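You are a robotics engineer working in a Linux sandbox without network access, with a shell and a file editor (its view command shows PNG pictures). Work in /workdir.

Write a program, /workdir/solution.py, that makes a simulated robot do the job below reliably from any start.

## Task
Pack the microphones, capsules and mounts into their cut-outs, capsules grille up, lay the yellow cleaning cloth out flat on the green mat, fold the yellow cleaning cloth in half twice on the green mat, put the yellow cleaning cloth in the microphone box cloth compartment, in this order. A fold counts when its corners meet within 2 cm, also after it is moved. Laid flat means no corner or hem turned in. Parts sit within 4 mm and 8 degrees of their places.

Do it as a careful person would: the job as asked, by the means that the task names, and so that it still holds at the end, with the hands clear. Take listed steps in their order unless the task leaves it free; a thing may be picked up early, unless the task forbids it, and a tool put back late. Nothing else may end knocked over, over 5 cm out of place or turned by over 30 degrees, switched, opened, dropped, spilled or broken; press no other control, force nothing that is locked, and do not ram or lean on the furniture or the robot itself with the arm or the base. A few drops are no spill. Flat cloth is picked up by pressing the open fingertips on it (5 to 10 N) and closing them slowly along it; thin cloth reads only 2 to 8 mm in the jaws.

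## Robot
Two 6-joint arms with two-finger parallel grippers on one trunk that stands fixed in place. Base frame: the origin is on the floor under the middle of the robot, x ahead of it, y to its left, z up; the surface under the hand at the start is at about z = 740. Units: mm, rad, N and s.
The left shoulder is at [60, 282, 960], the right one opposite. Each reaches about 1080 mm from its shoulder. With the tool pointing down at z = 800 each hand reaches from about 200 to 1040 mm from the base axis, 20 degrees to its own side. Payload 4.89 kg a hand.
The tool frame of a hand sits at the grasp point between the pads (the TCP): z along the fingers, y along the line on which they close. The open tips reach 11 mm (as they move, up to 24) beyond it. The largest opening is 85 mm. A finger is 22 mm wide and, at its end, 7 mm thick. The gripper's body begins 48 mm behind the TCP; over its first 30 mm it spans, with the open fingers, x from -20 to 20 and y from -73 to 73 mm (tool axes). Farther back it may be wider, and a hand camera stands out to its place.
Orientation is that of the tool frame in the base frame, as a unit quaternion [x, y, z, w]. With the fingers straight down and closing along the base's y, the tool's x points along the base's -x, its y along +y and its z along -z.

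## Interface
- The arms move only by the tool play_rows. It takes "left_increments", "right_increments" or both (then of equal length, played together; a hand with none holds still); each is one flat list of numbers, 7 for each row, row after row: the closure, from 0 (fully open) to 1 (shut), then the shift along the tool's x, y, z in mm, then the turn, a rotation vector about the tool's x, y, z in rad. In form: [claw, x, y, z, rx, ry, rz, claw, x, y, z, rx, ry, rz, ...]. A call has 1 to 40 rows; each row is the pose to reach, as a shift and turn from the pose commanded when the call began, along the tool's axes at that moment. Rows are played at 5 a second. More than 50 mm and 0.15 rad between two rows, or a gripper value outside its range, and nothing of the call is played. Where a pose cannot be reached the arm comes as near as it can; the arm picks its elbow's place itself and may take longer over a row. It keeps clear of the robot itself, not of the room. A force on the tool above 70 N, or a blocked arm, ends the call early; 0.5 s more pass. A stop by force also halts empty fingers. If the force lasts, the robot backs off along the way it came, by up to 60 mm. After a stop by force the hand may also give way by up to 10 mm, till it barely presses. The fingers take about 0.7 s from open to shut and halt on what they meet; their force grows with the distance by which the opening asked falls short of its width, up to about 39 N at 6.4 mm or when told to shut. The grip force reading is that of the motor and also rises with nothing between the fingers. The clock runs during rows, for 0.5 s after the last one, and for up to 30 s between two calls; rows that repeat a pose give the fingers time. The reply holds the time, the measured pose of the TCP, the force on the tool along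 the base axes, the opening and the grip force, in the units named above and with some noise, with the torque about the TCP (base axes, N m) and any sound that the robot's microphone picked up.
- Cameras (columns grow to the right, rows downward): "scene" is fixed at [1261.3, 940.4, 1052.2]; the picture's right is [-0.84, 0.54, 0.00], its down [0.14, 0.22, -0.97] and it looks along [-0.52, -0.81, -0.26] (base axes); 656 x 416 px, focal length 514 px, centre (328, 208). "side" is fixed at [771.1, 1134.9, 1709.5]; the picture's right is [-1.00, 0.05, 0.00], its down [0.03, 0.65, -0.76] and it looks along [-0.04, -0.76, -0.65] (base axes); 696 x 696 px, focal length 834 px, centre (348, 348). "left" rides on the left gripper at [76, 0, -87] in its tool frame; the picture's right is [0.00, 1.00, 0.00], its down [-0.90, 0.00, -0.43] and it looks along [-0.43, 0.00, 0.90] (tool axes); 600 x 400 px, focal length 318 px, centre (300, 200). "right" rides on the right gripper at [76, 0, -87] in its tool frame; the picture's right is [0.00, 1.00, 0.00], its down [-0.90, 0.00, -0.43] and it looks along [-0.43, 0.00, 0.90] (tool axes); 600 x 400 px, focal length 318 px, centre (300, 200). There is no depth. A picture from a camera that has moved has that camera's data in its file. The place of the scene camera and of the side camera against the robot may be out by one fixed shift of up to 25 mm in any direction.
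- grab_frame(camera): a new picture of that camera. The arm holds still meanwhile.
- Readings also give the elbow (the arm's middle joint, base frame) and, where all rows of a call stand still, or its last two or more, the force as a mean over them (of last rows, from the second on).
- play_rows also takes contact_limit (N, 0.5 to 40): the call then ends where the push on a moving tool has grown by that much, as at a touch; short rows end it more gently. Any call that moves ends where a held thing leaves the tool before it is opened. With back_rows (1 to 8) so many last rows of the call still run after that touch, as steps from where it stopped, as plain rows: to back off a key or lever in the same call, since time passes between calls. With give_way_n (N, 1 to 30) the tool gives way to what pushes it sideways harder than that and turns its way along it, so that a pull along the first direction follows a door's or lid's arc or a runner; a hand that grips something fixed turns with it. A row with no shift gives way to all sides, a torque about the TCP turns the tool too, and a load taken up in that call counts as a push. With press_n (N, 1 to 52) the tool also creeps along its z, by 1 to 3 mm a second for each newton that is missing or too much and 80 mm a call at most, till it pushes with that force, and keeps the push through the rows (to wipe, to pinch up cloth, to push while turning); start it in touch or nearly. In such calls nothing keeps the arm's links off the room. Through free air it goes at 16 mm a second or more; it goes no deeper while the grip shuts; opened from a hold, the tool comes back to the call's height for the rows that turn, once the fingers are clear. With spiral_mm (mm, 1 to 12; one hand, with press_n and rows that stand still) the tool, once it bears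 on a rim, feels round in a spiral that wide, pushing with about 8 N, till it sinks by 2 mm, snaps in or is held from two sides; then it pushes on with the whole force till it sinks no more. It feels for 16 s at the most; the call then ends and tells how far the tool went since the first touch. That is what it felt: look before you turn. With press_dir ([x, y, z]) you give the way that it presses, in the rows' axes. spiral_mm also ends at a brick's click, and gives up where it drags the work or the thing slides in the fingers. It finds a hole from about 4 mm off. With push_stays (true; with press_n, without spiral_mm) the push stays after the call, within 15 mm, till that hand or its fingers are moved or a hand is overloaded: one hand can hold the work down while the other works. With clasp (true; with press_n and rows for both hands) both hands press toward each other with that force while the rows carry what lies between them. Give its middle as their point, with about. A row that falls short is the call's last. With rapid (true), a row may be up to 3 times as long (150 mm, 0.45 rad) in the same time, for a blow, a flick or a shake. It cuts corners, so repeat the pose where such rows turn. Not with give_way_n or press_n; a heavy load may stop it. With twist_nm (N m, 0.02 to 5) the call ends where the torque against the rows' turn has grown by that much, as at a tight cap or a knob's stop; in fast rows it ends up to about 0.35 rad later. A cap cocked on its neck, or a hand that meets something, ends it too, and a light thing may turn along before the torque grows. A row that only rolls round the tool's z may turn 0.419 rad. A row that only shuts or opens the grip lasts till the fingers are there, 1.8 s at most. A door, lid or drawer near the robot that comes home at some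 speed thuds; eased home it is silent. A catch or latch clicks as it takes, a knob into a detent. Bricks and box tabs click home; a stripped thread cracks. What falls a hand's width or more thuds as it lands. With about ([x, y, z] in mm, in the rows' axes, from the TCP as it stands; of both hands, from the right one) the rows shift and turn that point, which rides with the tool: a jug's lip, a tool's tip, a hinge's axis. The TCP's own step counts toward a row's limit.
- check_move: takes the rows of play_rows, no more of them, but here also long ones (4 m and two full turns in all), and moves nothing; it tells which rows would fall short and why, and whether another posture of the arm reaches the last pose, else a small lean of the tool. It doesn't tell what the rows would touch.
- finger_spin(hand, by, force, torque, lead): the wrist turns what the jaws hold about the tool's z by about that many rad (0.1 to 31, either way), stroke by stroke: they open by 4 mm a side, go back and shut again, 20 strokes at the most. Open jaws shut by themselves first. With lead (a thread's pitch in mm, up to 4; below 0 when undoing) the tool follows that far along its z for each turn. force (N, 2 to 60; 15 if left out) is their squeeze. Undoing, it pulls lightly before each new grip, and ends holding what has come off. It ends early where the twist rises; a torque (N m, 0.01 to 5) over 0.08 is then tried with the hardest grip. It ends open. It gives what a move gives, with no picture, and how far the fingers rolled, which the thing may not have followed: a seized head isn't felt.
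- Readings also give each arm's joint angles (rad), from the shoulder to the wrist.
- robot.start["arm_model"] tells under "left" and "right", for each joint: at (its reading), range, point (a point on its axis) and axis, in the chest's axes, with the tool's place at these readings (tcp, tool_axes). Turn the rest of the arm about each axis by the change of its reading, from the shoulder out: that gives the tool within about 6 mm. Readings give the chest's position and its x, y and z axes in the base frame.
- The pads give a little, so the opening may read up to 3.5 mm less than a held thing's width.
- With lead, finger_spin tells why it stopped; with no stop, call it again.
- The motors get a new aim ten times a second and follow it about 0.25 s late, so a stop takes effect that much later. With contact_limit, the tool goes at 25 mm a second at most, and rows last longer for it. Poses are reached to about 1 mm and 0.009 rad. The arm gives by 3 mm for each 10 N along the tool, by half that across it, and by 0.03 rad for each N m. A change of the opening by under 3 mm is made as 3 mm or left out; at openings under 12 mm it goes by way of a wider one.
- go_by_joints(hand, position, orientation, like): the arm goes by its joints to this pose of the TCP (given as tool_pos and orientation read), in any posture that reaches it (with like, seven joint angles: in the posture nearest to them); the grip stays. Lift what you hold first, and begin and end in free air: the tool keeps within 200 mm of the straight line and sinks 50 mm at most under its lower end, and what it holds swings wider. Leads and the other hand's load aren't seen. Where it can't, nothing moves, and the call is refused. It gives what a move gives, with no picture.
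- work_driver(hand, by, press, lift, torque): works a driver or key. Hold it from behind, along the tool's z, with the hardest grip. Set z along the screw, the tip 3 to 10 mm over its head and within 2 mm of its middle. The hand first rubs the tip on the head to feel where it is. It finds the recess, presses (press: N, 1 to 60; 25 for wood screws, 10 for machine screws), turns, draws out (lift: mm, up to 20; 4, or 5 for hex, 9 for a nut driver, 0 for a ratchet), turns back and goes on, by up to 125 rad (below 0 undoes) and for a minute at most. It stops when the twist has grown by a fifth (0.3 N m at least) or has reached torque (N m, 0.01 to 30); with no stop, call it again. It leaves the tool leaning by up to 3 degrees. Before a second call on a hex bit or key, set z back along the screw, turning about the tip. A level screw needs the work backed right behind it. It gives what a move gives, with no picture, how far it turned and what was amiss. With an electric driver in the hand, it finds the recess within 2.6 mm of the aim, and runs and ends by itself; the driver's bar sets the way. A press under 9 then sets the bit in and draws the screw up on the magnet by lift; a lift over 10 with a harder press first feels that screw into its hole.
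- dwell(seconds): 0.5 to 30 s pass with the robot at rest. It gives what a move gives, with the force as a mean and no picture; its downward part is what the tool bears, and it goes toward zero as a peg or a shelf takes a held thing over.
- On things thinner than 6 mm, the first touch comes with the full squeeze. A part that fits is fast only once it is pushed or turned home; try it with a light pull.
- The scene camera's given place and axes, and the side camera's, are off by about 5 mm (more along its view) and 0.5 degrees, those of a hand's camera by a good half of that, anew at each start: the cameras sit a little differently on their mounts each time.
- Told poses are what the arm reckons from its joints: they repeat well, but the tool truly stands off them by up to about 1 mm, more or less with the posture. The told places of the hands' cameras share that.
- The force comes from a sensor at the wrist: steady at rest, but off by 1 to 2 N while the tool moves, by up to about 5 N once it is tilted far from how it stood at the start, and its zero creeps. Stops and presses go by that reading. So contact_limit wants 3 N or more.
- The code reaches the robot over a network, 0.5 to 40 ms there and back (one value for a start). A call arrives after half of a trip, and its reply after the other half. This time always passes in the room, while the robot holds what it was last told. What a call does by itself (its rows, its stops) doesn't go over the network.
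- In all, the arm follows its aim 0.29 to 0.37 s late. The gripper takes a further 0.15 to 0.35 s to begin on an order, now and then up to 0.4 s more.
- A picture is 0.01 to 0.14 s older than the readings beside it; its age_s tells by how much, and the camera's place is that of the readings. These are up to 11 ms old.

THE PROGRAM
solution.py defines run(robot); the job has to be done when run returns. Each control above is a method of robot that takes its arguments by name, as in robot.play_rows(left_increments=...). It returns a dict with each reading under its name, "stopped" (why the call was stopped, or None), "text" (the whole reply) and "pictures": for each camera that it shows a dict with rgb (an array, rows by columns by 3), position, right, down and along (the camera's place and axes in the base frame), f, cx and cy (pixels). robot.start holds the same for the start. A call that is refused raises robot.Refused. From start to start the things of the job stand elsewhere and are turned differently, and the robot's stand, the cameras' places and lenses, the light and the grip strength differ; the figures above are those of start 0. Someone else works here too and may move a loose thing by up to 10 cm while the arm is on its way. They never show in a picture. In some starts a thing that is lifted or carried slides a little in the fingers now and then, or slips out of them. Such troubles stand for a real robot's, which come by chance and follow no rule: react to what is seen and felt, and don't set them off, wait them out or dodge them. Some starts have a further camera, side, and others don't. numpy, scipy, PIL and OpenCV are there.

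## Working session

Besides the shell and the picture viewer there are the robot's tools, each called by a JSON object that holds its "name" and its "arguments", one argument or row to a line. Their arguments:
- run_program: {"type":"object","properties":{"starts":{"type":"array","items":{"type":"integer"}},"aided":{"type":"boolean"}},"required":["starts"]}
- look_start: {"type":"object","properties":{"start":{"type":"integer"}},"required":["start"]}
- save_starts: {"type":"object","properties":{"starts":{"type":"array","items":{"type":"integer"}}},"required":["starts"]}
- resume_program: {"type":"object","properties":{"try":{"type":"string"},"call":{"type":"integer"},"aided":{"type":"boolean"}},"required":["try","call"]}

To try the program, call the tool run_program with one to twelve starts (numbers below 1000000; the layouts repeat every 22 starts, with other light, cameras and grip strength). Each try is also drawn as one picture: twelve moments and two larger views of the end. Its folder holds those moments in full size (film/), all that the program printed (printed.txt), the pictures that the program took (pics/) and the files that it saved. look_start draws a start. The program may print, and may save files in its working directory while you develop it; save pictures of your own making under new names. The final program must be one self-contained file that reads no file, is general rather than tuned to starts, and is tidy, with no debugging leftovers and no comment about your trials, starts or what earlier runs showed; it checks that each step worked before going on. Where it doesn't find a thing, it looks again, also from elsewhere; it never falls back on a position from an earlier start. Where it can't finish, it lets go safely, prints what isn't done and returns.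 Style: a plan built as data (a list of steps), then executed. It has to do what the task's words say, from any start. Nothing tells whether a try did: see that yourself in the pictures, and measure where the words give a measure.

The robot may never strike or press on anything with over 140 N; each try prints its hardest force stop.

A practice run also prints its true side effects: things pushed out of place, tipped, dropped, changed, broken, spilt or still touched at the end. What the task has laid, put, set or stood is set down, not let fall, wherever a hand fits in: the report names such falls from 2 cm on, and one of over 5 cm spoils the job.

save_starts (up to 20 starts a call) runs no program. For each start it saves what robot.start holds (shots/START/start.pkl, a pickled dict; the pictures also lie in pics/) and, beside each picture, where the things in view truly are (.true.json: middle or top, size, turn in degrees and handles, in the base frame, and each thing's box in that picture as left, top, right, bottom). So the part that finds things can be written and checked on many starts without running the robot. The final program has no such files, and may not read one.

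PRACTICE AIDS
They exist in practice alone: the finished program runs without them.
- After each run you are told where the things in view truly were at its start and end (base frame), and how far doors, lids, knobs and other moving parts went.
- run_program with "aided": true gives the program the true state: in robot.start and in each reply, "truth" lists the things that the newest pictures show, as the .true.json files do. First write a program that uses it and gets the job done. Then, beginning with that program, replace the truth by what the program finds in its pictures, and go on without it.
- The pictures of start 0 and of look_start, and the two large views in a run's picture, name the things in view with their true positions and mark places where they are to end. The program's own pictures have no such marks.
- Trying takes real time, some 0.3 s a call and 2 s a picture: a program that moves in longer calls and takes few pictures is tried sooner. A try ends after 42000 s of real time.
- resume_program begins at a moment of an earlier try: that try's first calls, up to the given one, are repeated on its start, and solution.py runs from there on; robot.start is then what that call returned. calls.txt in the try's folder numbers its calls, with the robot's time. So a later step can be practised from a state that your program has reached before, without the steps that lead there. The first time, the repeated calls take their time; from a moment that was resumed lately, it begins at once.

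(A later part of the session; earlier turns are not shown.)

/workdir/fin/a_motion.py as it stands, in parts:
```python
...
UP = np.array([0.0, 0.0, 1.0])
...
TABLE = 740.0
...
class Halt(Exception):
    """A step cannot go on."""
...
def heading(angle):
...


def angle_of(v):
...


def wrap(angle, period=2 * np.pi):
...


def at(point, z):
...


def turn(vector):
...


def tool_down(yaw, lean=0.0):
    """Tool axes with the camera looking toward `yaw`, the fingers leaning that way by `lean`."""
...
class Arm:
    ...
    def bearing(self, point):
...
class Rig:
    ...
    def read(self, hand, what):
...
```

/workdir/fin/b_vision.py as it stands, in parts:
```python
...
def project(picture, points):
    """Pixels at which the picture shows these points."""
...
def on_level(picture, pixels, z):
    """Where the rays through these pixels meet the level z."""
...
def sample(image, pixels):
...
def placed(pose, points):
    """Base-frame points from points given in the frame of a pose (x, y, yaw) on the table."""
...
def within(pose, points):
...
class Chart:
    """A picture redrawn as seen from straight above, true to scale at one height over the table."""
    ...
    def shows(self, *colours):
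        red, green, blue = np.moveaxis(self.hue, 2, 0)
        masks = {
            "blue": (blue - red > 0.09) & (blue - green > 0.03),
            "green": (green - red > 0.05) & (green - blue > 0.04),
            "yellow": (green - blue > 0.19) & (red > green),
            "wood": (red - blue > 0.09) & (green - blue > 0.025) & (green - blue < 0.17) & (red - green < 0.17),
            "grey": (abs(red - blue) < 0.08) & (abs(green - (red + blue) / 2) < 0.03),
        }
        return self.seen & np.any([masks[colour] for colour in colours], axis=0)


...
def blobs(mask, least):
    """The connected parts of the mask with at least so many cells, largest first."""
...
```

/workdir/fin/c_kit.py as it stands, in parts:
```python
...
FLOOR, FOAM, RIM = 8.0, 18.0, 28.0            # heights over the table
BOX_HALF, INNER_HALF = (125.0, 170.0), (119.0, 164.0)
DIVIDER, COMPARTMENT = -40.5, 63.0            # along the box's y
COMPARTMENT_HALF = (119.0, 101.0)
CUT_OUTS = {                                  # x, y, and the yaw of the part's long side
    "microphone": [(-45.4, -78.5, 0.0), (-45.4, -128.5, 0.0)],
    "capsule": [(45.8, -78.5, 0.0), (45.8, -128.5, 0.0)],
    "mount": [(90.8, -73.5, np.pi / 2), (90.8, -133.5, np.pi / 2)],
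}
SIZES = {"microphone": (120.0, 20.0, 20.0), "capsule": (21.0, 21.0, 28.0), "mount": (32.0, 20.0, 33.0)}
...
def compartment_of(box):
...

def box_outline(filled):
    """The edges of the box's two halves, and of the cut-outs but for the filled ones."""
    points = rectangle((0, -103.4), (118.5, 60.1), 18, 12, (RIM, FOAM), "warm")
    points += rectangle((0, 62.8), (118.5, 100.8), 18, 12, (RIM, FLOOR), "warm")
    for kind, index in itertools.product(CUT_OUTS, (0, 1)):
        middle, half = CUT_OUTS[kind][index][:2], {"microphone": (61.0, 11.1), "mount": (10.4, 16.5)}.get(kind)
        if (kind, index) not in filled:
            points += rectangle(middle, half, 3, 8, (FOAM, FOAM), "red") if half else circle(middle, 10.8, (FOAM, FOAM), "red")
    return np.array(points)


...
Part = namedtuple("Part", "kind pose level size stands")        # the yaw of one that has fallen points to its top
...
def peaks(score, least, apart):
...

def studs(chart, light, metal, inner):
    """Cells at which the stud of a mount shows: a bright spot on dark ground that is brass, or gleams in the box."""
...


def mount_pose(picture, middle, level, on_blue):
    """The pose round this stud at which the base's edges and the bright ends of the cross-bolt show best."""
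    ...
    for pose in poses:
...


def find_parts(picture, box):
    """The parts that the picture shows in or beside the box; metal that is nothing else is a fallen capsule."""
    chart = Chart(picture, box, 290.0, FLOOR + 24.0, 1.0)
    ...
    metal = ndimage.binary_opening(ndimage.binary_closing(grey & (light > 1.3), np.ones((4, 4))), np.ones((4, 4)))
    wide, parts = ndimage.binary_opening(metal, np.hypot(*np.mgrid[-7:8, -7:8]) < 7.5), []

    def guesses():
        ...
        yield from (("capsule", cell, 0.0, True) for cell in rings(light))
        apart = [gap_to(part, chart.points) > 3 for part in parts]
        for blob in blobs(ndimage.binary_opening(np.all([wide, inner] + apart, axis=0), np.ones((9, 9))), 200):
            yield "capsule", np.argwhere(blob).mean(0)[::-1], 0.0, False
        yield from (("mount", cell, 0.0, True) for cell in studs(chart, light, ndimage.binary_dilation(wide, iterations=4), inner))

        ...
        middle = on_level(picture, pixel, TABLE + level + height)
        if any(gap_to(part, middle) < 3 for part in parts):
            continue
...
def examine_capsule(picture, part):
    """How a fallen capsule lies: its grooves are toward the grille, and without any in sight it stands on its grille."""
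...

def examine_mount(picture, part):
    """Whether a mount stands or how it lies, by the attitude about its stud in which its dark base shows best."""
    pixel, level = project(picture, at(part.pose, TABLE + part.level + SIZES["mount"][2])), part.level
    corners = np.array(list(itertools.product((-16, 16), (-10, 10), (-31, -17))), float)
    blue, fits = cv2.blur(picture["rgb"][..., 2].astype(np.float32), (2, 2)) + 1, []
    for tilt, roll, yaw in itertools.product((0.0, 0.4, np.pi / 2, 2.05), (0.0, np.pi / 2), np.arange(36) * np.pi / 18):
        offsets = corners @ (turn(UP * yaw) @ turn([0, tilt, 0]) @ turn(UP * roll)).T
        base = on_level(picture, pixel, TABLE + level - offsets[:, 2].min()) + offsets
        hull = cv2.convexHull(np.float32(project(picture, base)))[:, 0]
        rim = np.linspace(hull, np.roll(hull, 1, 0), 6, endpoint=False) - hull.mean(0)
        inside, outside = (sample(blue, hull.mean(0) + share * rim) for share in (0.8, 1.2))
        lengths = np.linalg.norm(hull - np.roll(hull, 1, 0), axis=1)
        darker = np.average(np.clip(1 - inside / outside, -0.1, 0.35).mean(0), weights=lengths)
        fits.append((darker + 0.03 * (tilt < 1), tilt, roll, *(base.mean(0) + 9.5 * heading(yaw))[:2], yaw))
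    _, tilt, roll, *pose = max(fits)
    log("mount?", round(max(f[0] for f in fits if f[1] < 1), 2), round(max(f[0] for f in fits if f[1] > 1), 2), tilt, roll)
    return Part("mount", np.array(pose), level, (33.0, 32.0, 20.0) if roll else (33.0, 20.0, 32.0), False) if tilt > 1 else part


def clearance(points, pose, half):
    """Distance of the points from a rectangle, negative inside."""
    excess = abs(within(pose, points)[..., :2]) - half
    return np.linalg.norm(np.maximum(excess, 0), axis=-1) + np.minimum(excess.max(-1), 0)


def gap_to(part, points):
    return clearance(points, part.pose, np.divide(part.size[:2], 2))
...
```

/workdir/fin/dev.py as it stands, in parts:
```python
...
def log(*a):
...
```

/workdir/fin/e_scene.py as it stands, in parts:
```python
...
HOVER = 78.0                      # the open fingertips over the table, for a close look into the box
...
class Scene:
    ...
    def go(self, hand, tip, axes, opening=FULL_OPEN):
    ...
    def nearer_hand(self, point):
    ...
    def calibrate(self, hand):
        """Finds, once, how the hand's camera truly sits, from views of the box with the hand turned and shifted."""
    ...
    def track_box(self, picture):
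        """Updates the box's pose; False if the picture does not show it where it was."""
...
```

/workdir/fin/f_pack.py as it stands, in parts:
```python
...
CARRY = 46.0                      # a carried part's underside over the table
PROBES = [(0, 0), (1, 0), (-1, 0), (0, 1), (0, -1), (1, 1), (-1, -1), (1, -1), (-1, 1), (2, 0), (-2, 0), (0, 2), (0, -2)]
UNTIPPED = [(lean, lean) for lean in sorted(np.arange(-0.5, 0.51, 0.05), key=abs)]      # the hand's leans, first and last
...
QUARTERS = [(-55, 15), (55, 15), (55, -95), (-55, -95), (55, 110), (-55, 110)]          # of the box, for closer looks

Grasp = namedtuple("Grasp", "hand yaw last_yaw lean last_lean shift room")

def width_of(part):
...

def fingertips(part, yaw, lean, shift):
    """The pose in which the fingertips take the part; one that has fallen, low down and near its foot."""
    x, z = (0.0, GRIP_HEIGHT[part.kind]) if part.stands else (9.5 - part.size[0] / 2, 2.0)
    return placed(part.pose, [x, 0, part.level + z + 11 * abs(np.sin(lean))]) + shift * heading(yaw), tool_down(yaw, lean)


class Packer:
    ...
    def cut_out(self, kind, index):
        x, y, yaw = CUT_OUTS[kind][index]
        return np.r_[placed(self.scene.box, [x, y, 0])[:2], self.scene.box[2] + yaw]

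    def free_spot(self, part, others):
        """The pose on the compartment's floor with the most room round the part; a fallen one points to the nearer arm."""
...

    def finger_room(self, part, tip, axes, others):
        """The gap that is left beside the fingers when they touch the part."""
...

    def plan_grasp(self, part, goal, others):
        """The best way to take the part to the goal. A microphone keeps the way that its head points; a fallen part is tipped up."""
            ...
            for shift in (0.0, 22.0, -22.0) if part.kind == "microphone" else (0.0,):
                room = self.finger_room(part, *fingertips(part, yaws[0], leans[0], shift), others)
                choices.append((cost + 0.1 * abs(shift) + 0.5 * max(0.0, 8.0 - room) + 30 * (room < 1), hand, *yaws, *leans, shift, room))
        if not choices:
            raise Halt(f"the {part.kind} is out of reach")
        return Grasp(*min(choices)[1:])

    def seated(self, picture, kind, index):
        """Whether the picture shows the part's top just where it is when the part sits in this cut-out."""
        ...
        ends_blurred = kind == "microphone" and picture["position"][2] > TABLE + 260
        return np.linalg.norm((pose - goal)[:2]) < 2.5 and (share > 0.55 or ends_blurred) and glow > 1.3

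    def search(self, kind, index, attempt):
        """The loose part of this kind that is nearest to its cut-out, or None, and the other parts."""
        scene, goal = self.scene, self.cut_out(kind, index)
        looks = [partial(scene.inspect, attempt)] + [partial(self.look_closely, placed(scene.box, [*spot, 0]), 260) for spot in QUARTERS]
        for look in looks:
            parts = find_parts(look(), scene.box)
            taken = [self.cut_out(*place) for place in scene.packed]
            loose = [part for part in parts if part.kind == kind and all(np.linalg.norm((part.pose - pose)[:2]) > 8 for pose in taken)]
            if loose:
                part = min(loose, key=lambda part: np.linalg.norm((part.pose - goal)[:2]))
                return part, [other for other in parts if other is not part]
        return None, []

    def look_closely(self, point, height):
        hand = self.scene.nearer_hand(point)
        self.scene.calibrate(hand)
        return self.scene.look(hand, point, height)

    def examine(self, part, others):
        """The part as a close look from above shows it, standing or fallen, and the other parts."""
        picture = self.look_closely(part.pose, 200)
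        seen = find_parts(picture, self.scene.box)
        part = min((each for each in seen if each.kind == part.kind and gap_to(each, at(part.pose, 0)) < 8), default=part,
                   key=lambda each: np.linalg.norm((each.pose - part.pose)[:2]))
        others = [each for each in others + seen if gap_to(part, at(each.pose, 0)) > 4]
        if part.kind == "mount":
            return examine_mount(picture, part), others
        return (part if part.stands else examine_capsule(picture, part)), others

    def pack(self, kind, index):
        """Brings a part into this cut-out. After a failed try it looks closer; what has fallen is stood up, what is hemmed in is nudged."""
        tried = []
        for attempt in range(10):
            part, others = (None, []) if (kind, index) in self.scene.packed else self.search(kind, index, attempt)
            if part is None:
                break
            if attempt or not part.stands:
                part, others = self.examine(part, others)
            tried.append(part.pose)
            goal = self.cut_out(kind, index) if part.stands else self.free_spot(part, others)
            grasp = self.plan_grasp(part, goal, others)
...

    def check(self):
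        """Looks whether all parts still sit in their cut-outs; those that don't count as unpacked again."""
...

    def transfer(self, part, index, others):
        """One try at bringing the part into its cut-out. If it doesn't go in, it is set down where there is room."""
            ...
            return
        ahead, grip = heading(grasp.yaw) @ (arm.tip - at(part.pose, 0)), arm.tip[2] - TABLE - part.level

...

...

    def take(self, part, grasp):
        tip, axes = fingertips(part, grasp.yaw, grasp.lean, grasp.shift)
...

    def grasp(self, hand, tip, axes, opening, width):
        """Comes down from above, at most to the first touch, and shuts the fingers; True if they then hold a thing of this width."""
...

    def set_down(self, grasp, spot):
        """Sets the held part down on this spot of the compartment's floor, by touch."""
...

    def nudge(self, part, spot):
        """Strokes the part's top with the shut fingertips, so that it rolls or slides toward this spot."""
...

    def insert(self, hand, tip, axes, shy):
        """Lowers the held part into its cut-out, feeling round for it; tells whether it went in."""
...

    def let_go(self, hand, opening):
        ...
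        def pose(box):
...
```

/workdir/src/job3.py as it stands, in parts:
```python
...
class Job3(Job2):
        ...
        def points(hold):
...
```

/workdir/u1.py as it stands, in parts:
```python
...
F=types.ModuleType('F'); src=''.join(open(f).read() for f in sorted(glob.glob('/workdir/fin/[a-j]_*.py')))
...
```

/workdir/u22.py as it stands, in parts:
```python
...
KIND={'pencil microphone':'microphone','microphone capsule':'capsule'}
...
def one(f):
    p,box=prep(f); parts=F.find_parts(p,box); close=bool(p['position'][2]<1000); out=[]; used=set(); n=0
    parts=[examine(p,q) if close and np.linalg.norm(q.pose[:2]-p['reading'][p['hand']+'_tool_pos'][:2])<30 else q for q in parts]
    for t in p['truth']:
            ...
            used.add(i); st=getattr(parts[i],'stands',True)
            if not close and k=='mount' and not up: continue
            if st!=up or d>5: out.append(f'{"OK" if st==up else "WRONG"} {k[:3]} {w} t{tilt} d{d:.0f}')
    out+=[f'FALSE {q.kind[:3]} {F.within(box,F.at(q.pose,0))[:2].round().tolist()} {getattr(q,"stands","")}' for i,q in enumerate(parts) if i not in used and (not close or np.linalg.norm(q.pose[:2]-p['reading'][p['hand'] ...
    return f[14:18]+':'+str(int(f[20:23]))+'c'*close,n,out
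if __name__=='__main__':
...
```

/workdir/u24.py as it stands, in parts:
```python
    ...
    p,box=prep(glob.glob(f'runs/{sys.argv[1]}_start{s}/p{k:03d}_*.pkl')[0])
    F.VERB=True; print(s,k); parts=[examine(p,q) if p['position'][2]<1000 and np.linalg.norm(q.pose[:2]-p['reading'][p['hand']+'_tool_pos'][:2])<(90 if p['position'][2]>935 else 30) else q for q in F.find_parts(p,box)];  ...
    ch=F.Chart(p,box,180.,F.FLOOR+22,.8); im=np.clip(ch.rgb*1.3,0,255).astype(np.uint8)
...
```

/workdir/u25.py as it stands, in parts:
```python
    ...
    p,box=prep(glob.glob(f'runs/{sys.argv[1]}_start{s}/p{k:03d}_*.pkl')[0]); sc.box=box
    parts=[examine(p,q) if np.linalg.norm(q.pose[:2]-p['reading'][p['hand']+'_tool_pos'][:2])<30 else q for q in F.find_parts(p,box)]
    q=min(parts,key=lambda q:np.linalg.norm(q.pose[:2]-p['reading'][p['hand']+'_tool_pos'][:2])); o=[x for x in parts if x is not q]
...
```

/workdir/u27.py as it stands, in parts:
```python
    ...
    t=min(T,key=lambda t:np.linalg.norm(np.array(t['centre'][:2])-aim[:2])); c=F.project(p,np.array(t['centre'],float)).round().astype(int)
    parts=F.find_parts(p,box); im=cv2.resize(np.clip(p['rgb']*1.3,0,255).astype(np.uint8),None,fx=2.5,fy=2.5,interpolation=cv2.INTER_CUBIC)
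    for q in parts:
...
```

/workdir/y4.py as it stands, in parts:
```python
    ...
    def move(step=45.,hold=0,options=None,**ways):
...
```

View /workdir/v/a.jpg

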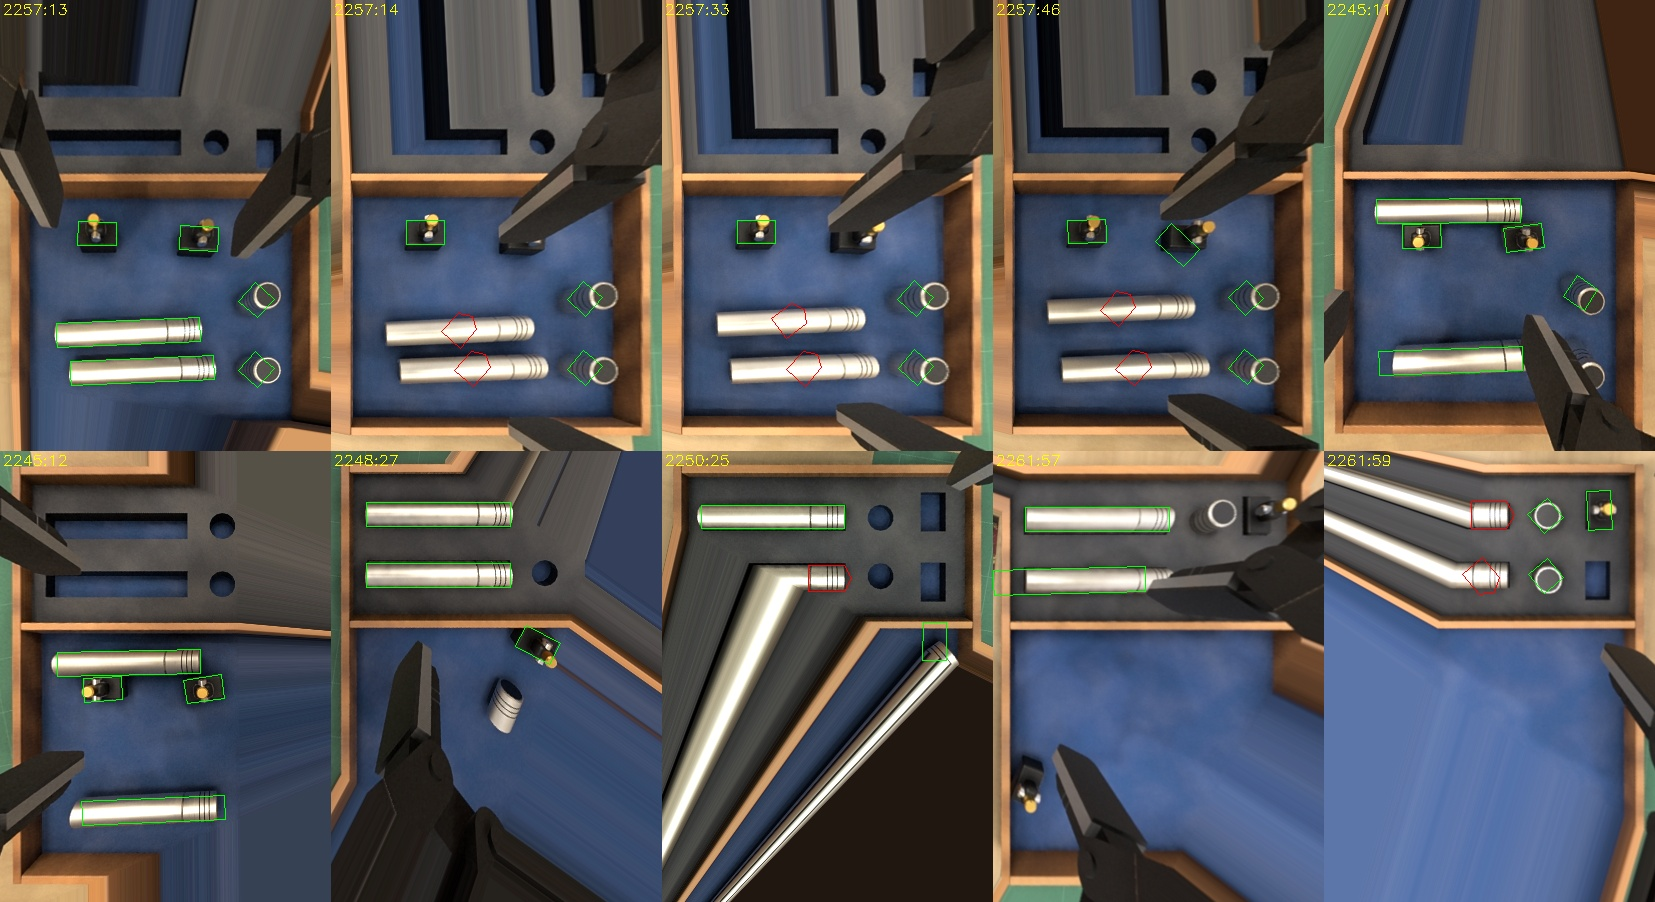

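```bash
cd /workdir && cat > /tmp/edit5.py <<'EOF'
def rep(a,b):
    global s
    assert s.count(a)==1,(s.count(a),a)
    s=s.replace(a,b)
s=open('/workdir/fin/b_vision.py').read()
rep('''            "wood": (red''','''            "brass": (green - blue > np.maximum(0.13, 0.07 + 0.8 * (red - green))) & (red > green),
            "wood": (red''')
open('/workdir/fin/b_vision.py','w').write(s)

s=open('/workdir/fin/c_kit.py').read()
a=s.index('def studs('); b=s.index('def mount_pose(')
s=s[:a]+'''def studs(chart, light, compartment):
    """Cells at which the stud of a mount shows: a bright spot on dark ground that is brass, or gleams in the compartment."""
    brass = ndimage.binary_opening(chart.shows("brass") & (light > 1.2), np.ones((2, 2)))
    gleam = (chart.hue[..., 0] - chart.hue[..., 2] < 0.15) & (light > 1.4) & (compartment | ndimage.binary_dilation(brass, iterations=7))
    glow = ndimage.gaussian_filter(np.minimum(light, 2.2) * (brass | gleam) + 1.5 * brass, 3.0)
    return peaks(glow * (ndimage.uniform_filter(np.float32(chart.seen & (light < 1.25)), 25) > 0.5), 0.8, 21)


'''+s[b:]
rep('''def find_parts(picture, box):
    """The parts that the picture shows in or beside the box; metal that is nothing else is a fallen capsule."""''','''def find_parts(picture, box, packed):
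    """The packed parts and those that the picture shows in or beside the box; metal that is nothing else is a fallen capsule."""''')
rep('''    wide, parts = ndimage.binary_opening(metal, np.hypot(*np.mgrid[-7:8, -7:8]) < 7.5), []
''','''    metal = np.any([0 * metal] + [blob for blob in blobs(metal, 100) if blob.sum() < 3500 or inner[blob].mean() > 0.5], axis=0)
    parts = [Part(kind, cut_out(box, kind, index), FLOOR, SIZES[kind], True) for kind, index in packed]
''')
rep('''        apart = [gap_to(part, chart.points) > 3 for part in parts]
        for blob in blobs(ndimage.binary_opening(np.all([wide, inner] + apart, axis=0), np.ones((9, 9))), 200):
''','''        rest = np.all([metal, inner] + [gap_to(part, chart.points) > 4 for part in parts], axis=0)
        for blob in blobs(ndimage.binary_opening(rest, np.hypot(*np.mgrid[-6:7, -6:7]) < 6.5), 200):
''')
rep("studs(chart, light, ndimage.binary_dilation(wide, iterations=4), inner))","studs(chart, light, inner & (local[..., 1] > DIVIDER + 8)))")
rep("if any(gap_to(part, middle) < 3 for part in parts):","if any(gap_to(part, middle) < 5 for part in parts):")
rep('''def box_outline(''','''def cut_out(box, kind, index):
    x, y, yaw = CUT_OUTS[kind][index]
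    return np.r_[placed(box, [x, y, 0])[:2], box[2] + yaw]


def box_outline(''')
a=s.index('def examine_mount('); b=s.index('def clearance(')
s=s[:a]+'''def examine_mount(picture, part):
    """Whether a mount stands or how it lies, by the attitude about its stud in which its dark base shows best."""
    chart = Chart(picture, part.pose, 18.0, part.level + SIZES["mount"][2], 0.5)
    brass = blobs(chart.shows("brass") & (chart.rgb[..., 0] > np.percentile(chart.rgb[..., 0], 80)), 50)
    pixel = project(picture, chart.points[brass[0]].mean(0) if brass else chart.points.mean((0, 1)))
    corners, shifts = (np.array(list(itertools.product(*each)), float) for each in (((-16, 16), (-10, 10), (-30.5, -17)), [(-2, 0, 2)] * 2))
    blue, fits = cv2.blur(picture["rgb"][..., 2].astype(np.float32), (2, 2)) + 1, []
    for tilt, roll, yaw in itertools.product((0.0, 0.5, np.pi / 2, 2.05), (0.0, np.pi / 2), np.radians(np.arange(0, 360, 7.5))):
        offsets = corners @ (turn(UP * yaw) @ turn([0, tilt, 0]) @ turn(UP * roll)).T
        stud = on_level(picture, pixel, TABLE + part.level - offsets[:, 2].min())
        hull = cv2.convexHull(np.float32(project(picture, stud + offsets)))[:, 0]
        sides = np.roll(hull, -1, 0) - hull
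        lengths, rim = np.linalg.norm(sides, axis=1), hull + np.linspace(0.1, 0.9, 6)[:, None, None] * sides
        inside, outside = (sample(blue, shifts[:, None] + (rim + out * sides[:, ::-1] * [1, -1] / lengths[:, None]).reshape(-1, 2))
                           for out in (-2.5, 2.5))
        darker = np.average(np.clip(1 - inside / outside, -0.1, 0.35), 1, np.tile(lengths, 6)).max()
        fits.append((darker + 0.03 * (tilt == 0), tilt, roll, yaw, *(stud + offsets.mean(0))[:2], *stud[:2]))
    _, tilt, roll, yaw, *points = max(fits)
    log("mount?", [round(max(f[0] for f in fits if f[1] == t), 2) for t in (0.0, 0.5, np.pi / 2, 2.05)], roll > 0)
    base, stud = np.reshape(points, (2, 2))
    if tilt < 1:
        return part._replace(pose=np.r_[(base + stud) / 2, yaw + roll]) if tilt else part
    return Part("mount", np.r_[base + 9.5 * heading(yaw)[:2], yaw], part.level, (33.0, 32.0, 20.0) if roll else (33.0, 20.0, 32.0), False)


'''+s[b:]
open('/workdir/fin/c_kit.py','w').write(s)

s=open('/workdir/fin/f_pack.py').read()
rep('''        x, y, yaw = CUT_OUTS[kind][index]
        return np.r_[placed(self.scene.box, [x, y, 0])[:2], self.scene.box[2] + yaw]
''','''        return cut_out(self.scene.box, kind, index)

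    def parts_in(self, picture):
        return find_parts(picture, self.scene.box, self.scene.packed)
''')
rep('"hand yaw last_yaw lean last_lean shift room"','"hand yaw last_yaw lean last_lean shift"')
a=s.index('    def finger_room('); b=s.index('    def plan_grasp(')
s=s[:a]+'''    def room(self, points, others):
        """The least gap between these points and the walls and parts that reach up to them."""
        box = self.scene.box
        x, y, z = within(box, points).T
        solids = [(gap_to(other, points), other.level + other.size[2]) for other in others]
        solids += [(abs(clearance(points, box, np.add(INNER_HALF, 3))) - 3, RIM),
                   (np.where(abs(x) < INNER_HALF[0], abs(y - DIVIDER) - 3, np.inf), RIM)]
        return min(np.min(gaps[z < top + 1], initial=20.0) for gaps, top in solids)

    def finger_room(self, part, grasp, others):
        """The gap that is left beside the fingers when they touch the part."""
        tip, axes = fingertips(part, grasp)
        corners = [(x, side * (width_of(part) / 2 + 9.5 - z / 10), z) for x in (-11, 0, 11) for side in (-1, 1) for z in (0, -12, -24)]
        return self.room(tip + corners @ axes.T, others)

'''+s[b:]
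rep('''def fingertips(part, yaw, lean, shift):''','''def fingertips(part, grasp):''')
rep('''    return placed(part.pose, [x, 0, part.level + z + 11 * abs(np.sin(lean))]) + shift * heading(yaw), tool_down(yaw, lean)''',
'''    tip = placed(part.pose, [x, 0, part.level + z + 11 * abs(np.sin(grasp.lean))])
    return tip + grasp.shift * heading(grasp.yaw), tool_down(grasp.yaw, grasp.lean)''')
rep('''                room = self.finger_room(part, *fingertips(part, yaws[0], leans[0], shift), others)
                choices.append((cost + 0.1 * abs(shift) + 0.5 * max(0.0, 8.0 - room) + 30 * (room < 1), hand, *yaws, *leans, shift, room))
''','''                grasp = Grasp(hand, *yaws, *leans, shift)
                room = self.finger_room(part, grasp, others)
                choices.append((cost + 0.1 * abs(shift) + 0.5 * max(0.0, 8.0 - room) + 30 * (room < LEAST_ROOM), grasp))
''')
rep("return Grasp(*min(choices)[1:])","return min(choices)[1]")
rep("PROBES = [","LEAST_ROOM = 2.5                  # for the fingers beside a part\nPROBES = [")
rep("(share > 0.55 or ends_blurred)",'(share > (0.55 if kind == "microphone" else 0.6) or ends_blurred)')
a=s.index('    def search('); b=s.index('    def check(')
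s=s[:a]+'''    def search(self, kind, index, attempt):
        """The loose part of this kind that is nearest to its cut-out, or None; the other parts; and whether it was examined."""
        scene, goal = self.scene, self.cut_out(kind, index)
        looks = [partial(scene.inspect, attempt)] + [partial(self.look_closely, placed(scene.box, [*spot, 0]), 260) for spot in QUARTERS]
        for look in looks:
            parts = self.parts_in(look())
            for part in sorted(parts[len(scene.packed):], key=lambda part: np.linalg.norm((part.pose - goal)[:2])):
                others = [other for other in parts if other is not part]
                if part.kind != kind:
                    continue
                if not attempt and part.stands and clearance(at(part.pose, 0), compartment_of(scene.box), COMPARTMENT_HALF) < 0:
                    return part, others, False
                part, others = self.examine(part, others)
                if part:
                    return part, others, True
        return None, [], False

    def look_closely(self, point, height):
        hand = self.scene.nearer_hand(point)
        self.scene.calibrate(hand)
        return self.scene.look(hand, point, height)

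    def examine(self, part, others):
        """The part as a close look from above shows it, standing or fallen, or None; and the other parts."""
        picture = self.look_closely(part.pose, 200)
        seen = self.parts_in(picture)[len(self.scene.packed):]
        found = next((each for each in seen if each.kind == part.kind and np.linalg.norm((each.pose - part.pose)[:2]) < 20), None)
        if found is None:
            return None, others
        others = [each for each in others + seen if gap_to(found, at(each.pose, 0)) > 4]
        if part.kind == "mount":
            return examine_mount(picture, found), others
        return (found if found.stands else examine_capsule(picture, found)), others

    def pack(self, kind, index):
        """Brings a part into this cut-out. After a failed try it looks closer; what has fallen is stood up, what is hemmed in is nudged."""
        tried = []
        while (kind, index) not in self.scene.packed:
            part, others, examined = self.search(kind, index, len(tried))
            if part is None or len(tried) == 14:
                raise Halt(f"no {kind} goes into this cut-out" if part else f"no loose {kind} is to be seen")
            tried.append(part.pose)
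            goal = self.cut_out(kind, index) if part.stands else self.free_spot(part, others)
            grasp = self.plan_grasp(part, goal, others)
            stuck = sum(np.linalg.norm((pose - part.pose)[:2]) < 3 for pose in tried) % 3 == 0
            log("PART", kind, within(self.scene.box, at(part.pose, 0))[:2], round(np.degrees(wrap(part.pose[2] - self.scene.box[2]))), part.level, part.size, part.stands, np.round([*grasp[1:], self.finger_room(part, grasp, others)], 2).tolist())
            if stuck or self.finger_room(part, grasp, others) < LEAST_ROOM:
                self.nudge(part, others)
            elif part.stands:
                self.transfer(part, index, others, examined)
            elif self.take(part, grasp, others):
                self.set_down(grasp, goal)

'''+s[b:]
a=s.index('    def transfer('); b=s.index('        ahead, grip =')
s=s[:a]+'''    def transfer(self, part, index, others, examined):
        """One try at bringing the part into its cut-out. If it doesn't go in, it is set down where there is room."""
        kind, scene = part.kind, self.scene
        places = [(kind, each) for each in (0, 1) if np.linalg.norm((part.pose - self.cut_out(kind, each))[:2]) < 3.5]
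        for _ in range(3):
            grasp = self.plan_grasp(part, self.cut_out(kind, index), others)
            scene.calibrate(grasp.hand)
            scene.go(grasp.hand, at(part.pose, TABLE + HOVER + part.level - FLOOR), tool_down(grasp.yaw, grasp.lean))
            picture = scene.picture(grasp.hand)
            if not scene.track_box(picture):
                return
            if places and self.seated(picture, *places[0]):
                return scene.packed.update(places)
            near = [seen.pose for seen in self.parts_in(picture) if seen.kind == kind and seen.stands
                    and np.linalg.norm((seen.pose - part.pose)[:2]) < (3 if examined else 15)] + [part.pose] * examined
            if not near:
                return
            twist = 0.0 if kind == "capsule" else wrap(near[0][2] - part.pose[2], np.pi)
            part, grasp = part._replace(pose=np.r_[near[0][:2], part.pose[2] + twist]), grasp._replace(yaw=grasp.yaw + twist)
            if abs(twist) < 0.15:
                break
        hand, arm, last_yaw = grasp.hand, self.arms[grasp.hand], grasp.last_yaw - scene.box[2]
        if not self.take(part, grasp, others):
            return
'''+s[b:]
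a=s.index('    def take('); b=s.index('    def grasp(')
s=s[:a]+'''    def take(self, part, grasp, others):
        (tip, axes), room = fingertips(part, grasp), self.finger_room(part, grasp, others)
        if not part.stands:
            self.scene.go(grasp.hand, at(tip, TABLE + HOVER), axes)
        log("grasp", part.kind, grasp.hand, np.degrees([grasp.yaw, grasp.lean]), round(room, 1), within(self.scene.box, tip))
        return self.grasp(grasp.hand, tip, axes, width_of(part) + np.clip(1.2 * room, 3.5, 16), width_of(part))

'''+s[b:]
a=s.index('    def nudge('); b=s.index('    def insert(')
s=s[:a]+'''    def nudge(self, part, others):
        """Strokes the part's top with the shut fingertips, so that it rolls or slides away from what is nearest to it."""
        half = np.divide(part.size[:2], 2)
        outline = placed(part.pose, [(x, y, part.level + 5) for x in np.linspace(-half[0], half[0], 9) for y in (-half[1], half[1])])
        ways = [heading(part.pose[2] + angle) for angle in np.radians([90, -90, 60, -60, 120, -120, 30, -30, 150, -150, 0, 180])]
        way = max(ways, key=lambda way: sum(self.room(outline + step * way, others) for step in (3, 8)))
        hand, top = self.scene.nearer_hand(part.pose), at(part.pose, TABLE + 62) + 2 * way
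        arm = self.arms[hand]
        log("NUDGE", within(self.scene.box, top), round(np.degrees(wrap(angle_of(way) - self.scene.box[2]))))
        self.scene.go(hand, top, tool_down(arm.bearing(top) + wrap(angle_of(way) - arm.bearing(top), np.pi)), 0.0)
        if self.rig.move(step=2, options={"contact_limit": 3}, **{hand: [(at(top, TABLE + part.level + 12),)]}):
            self.rig.move(step=3, **{hand: [(arm.tip + 16 * way - 1.5 * UP,), (arm.tip + 28 * way + UP,)]})
        self.let_go(hand, 0.0)

'''+s[b:]
open('/workdir/fin/f_pack.py','w').write(s)
for f in ('u22.py','u24.py','u27.py','u25.py'):
    u=open('/workdir/'+f).read().replace('F.find_parts(p,box)','F.find_parts(p,box,packed_of(p,box))')
    if f=='u22.py':
        u=u.replace("def examine(","""def kind_of(t): return KIND.get(t['name'],'mount' if 'mount' in t['name'] else None)
def packed_of(p,box):
    return {(k,i) for t in p['truth'] if (k:=kind_of(t)) for i in (0,1) if np.linalg.norm(F.cut_out(box,k,i)[:2]-t['centre'][:2])<3 and t['centre'][2]<748+F.SIZES[k][2]/2+2 and t['tilt'] in (0,90) and (k!='mount' or t['tilt']==0) and np.linalg.norm(F.on_level(p,[300,200],768)[:2]-t['centre'][:2])>14}
def aim(p):
    return F.on_level(p,[300,124],760)[:2] if p['position'][2]>935 and abs(p['position'][2]-940)<2 else np.array(p['reading'][p['hand']+'_tool_pos'][:2])
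def examine(""").replace("p['reading'][p['hand']+'_tool_pos'][:2])<","aim(p))<").replace("close=bool(p['position'][2]<1000)","close=bool(p['position'][2]<970); exam=abs(p['position'][2]-940)<2\n    if p['opening']<80: return 'x',0,[]\n    pass").replace("examine(p,q) if close and","examine(p,q) if exam and").replace("if not close and k=='mount'","if not exam and k=='mount'").replace("'c'*close","'ce'[int(exam)]*close")
    if f=='u24.py': u=u.replace("p['position'][2]<1000 and np.linalg.norm(q.pose[:2]-p['reading'][p['hand']+'_tool_pos'][:2])<(90 if p['position'][2]>935 else 30)","abs(p['position'][2]-940)<2 and np.linalg.norm(q.pose[:2]-aim(p))<30")
    open('/workdir/'+f,'w').write(u)
EOF
python3 /tmp/edit5.py; sed -n 1,45p u22.py | grep -n "aim\|exam" | cut -c1-220; time OMP_NUM_THREADS=1 python3 u22.py 042 2>&1 | cut -c1-200 | tail -120
```

```text
16:def aim(p):
18:def examine(p,q):
19:    return F.examine_mount(p,q) if q.kind=='mount' else q if q.stands else F.examine_capsule(p,q)
21:    p,box=prep(f); parts=F.find_parts(p,box,packed_of(p,box)); close=bool(p['position'][2]<970); exam=abs(p['position'][2]-940)<2
24:    parts=[examine(p,q) if exam and np.linalg.norm(q.pose[:2]-aim(p))<30 else q for q in parts]
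29:        near=np.linalg.norm(c[:2]-aim(p))<15
39:            if not exam and k=='mount' and not up: continue
41:    out+=[f'FALSE {q.kind[:3]} {F.within(box,F.at(q.pose,0))[:2].round().tolist()} {getattr(q,"stands","")}' for i,q in enumerate(parts) if i not in used and (not close or np.linalg.norm(q.pose[:2]-aim(p))<40)]
42:    return f[14:18]+':'+str(int(f[20:23]))+'ce'[int(exam)]*close,n,out
2245:18 FALSE cap [-53.0, 116.0] False; FALSE mou [-70.0, 112.0] True
2245:52 MISS mou [76, -96, 34] t0
2245:60e WRONG mou [35, 11, 18] t90 d2
2245:75e WRONG mou [20, 18, 18] t90 d2
2246:8 MISS mou [-55, 8, 24] t0; FALSE cap [-61.0, 8.0] False
2246:15 FALSE mou [-15.0, 101.0] True
2248:32c MISS cap [13, 46, 22] t0
2250:26 FALSE mou [79.0, -2.0] True
2250:45e FALSE cap [72.0, -100.0] False
2250:54 MISS mou [40, -56, 40] t28
2250:56e FALSE cap [68.0, -100.0] False
2250:68 MISS mou [39, -55, 40] t28
2251:51c MISS mou [91, -133, 24] t0
2253:21 FALSE cap [4.0, 103.0] False; FALSE mou [22.0, 101.0] True
2253:49 MISS mou [88, -79, 25] t91; FALSE cap [11.0, -128.0] False
2253:52 MISS mou [88, -80, 25] t91
2253:68 FALSE cap [9.0, -128.0] False
2253:80 FALSE cap [8.0, -128.0] False
2253:83c MISS mou [88, -79, 25] t91; FALSE mou [81.0, -99.0] True
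2255:14 FALSE cap [-75.0, 151.0] False
2255:25 FALSE cap [-84.0, 141.0] False
2255:27 FALSE cap [-64.0, 141.0] False
2255:60 FALSE cap [63.0, -109.0] False
2255:65 FALSE cap [70.0, -96.0] False
2255:76c FALSE cap [76.0, -92.0] False
2255:79 MISS mou [81, -60, 34] t0
2255:80e FALSE cap [-71.0, 102.0] False
2257:12 FALSE cap [25.0, 114.0] False
2257:14c MISS mic [-29, 84, 19] t90; FALSE cap [-26.0, 84.0] False
2257:20 FALSE mou [35.0, 114.0] True
2257:27 FALSE mou [6.0, 104.0] True
2257:33c MISS mic [-28, 77, 19] t90; FALSE cap [-26.0, 77.0] False
2257:46c MISS mic [-28, 67, 18] t90; FALSE cap [-27.0, 67.0] False
2257:67c MISS mic [-28, 56, 18] t90; FALSE cap [-27.0, 57.0] False
2257:71 MISS cap [77, 116, 22] t0; FALSE mic [32.0, 117.0] True
2257:75c MISS mic [-30, 62, 18] t90
2259:12 FALSE cap [18.0, 112.0] False; FALSE mou [5.0, 100.0] True
2259:27c FALSE mou [-11.0, 113.0] True
2261:42c MISS cap [-63, 19, 22] t0
2264:8 FALSE mic [118.0, 262.0] True
2264:10 OK mic [-26, 59, 18] t90 d8; OK mic [-19, 114, 18] t90 d12
2264:12 FALSE mou [21.0, 42.0] True; FALSE mou [-12.0, 35.0] True
2264:18 FALSE cap [25.0, 110.0] False
2264:20 MISS mic [-18, 113, 19] t90; FALSE cap [-16.0, 112.0] False; FALSE mou [35.0, 109.0] True; FALSE mou [-71.0, 105.0] True
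2264:25 FALSE mou [18.0, 100.0] True
2264:34e MISS cap [88, -77, 24] t124
2264:48 OK mou [90, -133, 31] t34 d10
2264:52e WRONG mou [91, -138, 31] t34 d6
2264:53c OK mou [-88, 132, 31] t34 d9
2264:54c OK mou [91, -138, 31] t34 d12
2264:55c OK mou [-89, 132, 31] t34 d7
2264:56 OK mou [93, -138, 32] t29 d9
2264:59c OK mou [-94, 133, 32] t29 d7
2264:62 OK mou [92, -138, 32] t29 d8
2264:66e WRONG mou [-61, 105, 18] t90 d2
2264:67c MISS mou [-61, 106, 18] t90; FALSE mou [-60.0, 126.0] True
2264:74e WRONG mou [-65, 95, 18] t90 d3
2264:76c MISS mou [-65, 95, 18] t90; FALSE mou [-64.0, 116.0] True
2264:84 OK mou [92, -138, 32] t29 d5
2265:14 MISS mic [-19, 115, 19] t90; FALSE cap [-20.0, 114.0] False; FALSE mou [-65.0, 118.0] True; FALSE mou [41.0, 106.0] True
Counter({'n': 1962, 'FALSE': 65, 'MISS': 55, 'OK': 13, 'WRONG': 6})
real	5m10.021s
user	10m4.188s
sys	0m5.416s
```

```bash
cd /workdir; ls; wc -l fin/*; cat build.sh
```

```text
build.sh
coll.pkl
cyc.py
dv.py
exp1.py
exp10.py
exp11.py
exp12.py
exp13.py
exp14.py
exp15.py
exp16.py
exp17.py
exp18.py
exp19.py
exp2.py
exp20.py
exp21.py
exp22.py
exp3.py
exp4.py
exp5.py
exp6.py
exp7.py
exp8.py
exp9.py
exph.py
exphead.py
fake.py
fake2.py
fake3.py
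fake4.py
fake5.py
fake6.py
fake7.py
fake8.py
fin
lastpics.py
lay.py
mk.sh
mont.py
old
parked.pkl
pics
reach.py
runs
shots
show.py
solution.py
src
st.py
start0
t1.py
t10.py
t11.py
t12.py
t13.py
t14.py
t15.py
t16.py
t17.py
t18.py
t19.py
t2.py
t20.py
t21.py
t3.py
t4.py
t5.py
t6.py
t7.py
t8.py
t9.py
tools_summary.py
u1.py
u10.py
u11.py
u12.py
u13.py
u14.py
u15.py
u16.py
u17.py
u18.py
u19.py
u2.py
u20.py
u21.py
u22.py
u23.py
u24.py
u25.py
u26.py
u27.py
u3.py
u4.py
u5.py
u6.py
u7.py
u8.py
u9.py
v
var.sh
wall.py
x1.py
x2.py
x3.py
x4.py
xh.py
y1.py
y2.py
y3.py
y4.py
   233 fin/a_motion.py
   190 fin/b_vision.py
   227 fin/c_kit.py
   141 fin/d_cloth.py
    68 fin/dev.py
   181 fin/e_scene.py
   353 fin/f_pack.py
   218 fin/g_hands.py
   193 fin/h_flatten.py
   230 fin/i_fold.py
    59 fin/j_plan.py
  2093 total
#!/bin/bash
cd /workdir; mode=$1; shift
if [ $mode = final ]; then cat fin/[a-j]_*.py | grep -vE '^\s*log\(' > solution.py; else cat fin/[a-j]_*.py fin/dev.py "$@" > solution.py; fi
python3 -c "import ast;ast.parse(open('/workdir/solution.py').read())"
```

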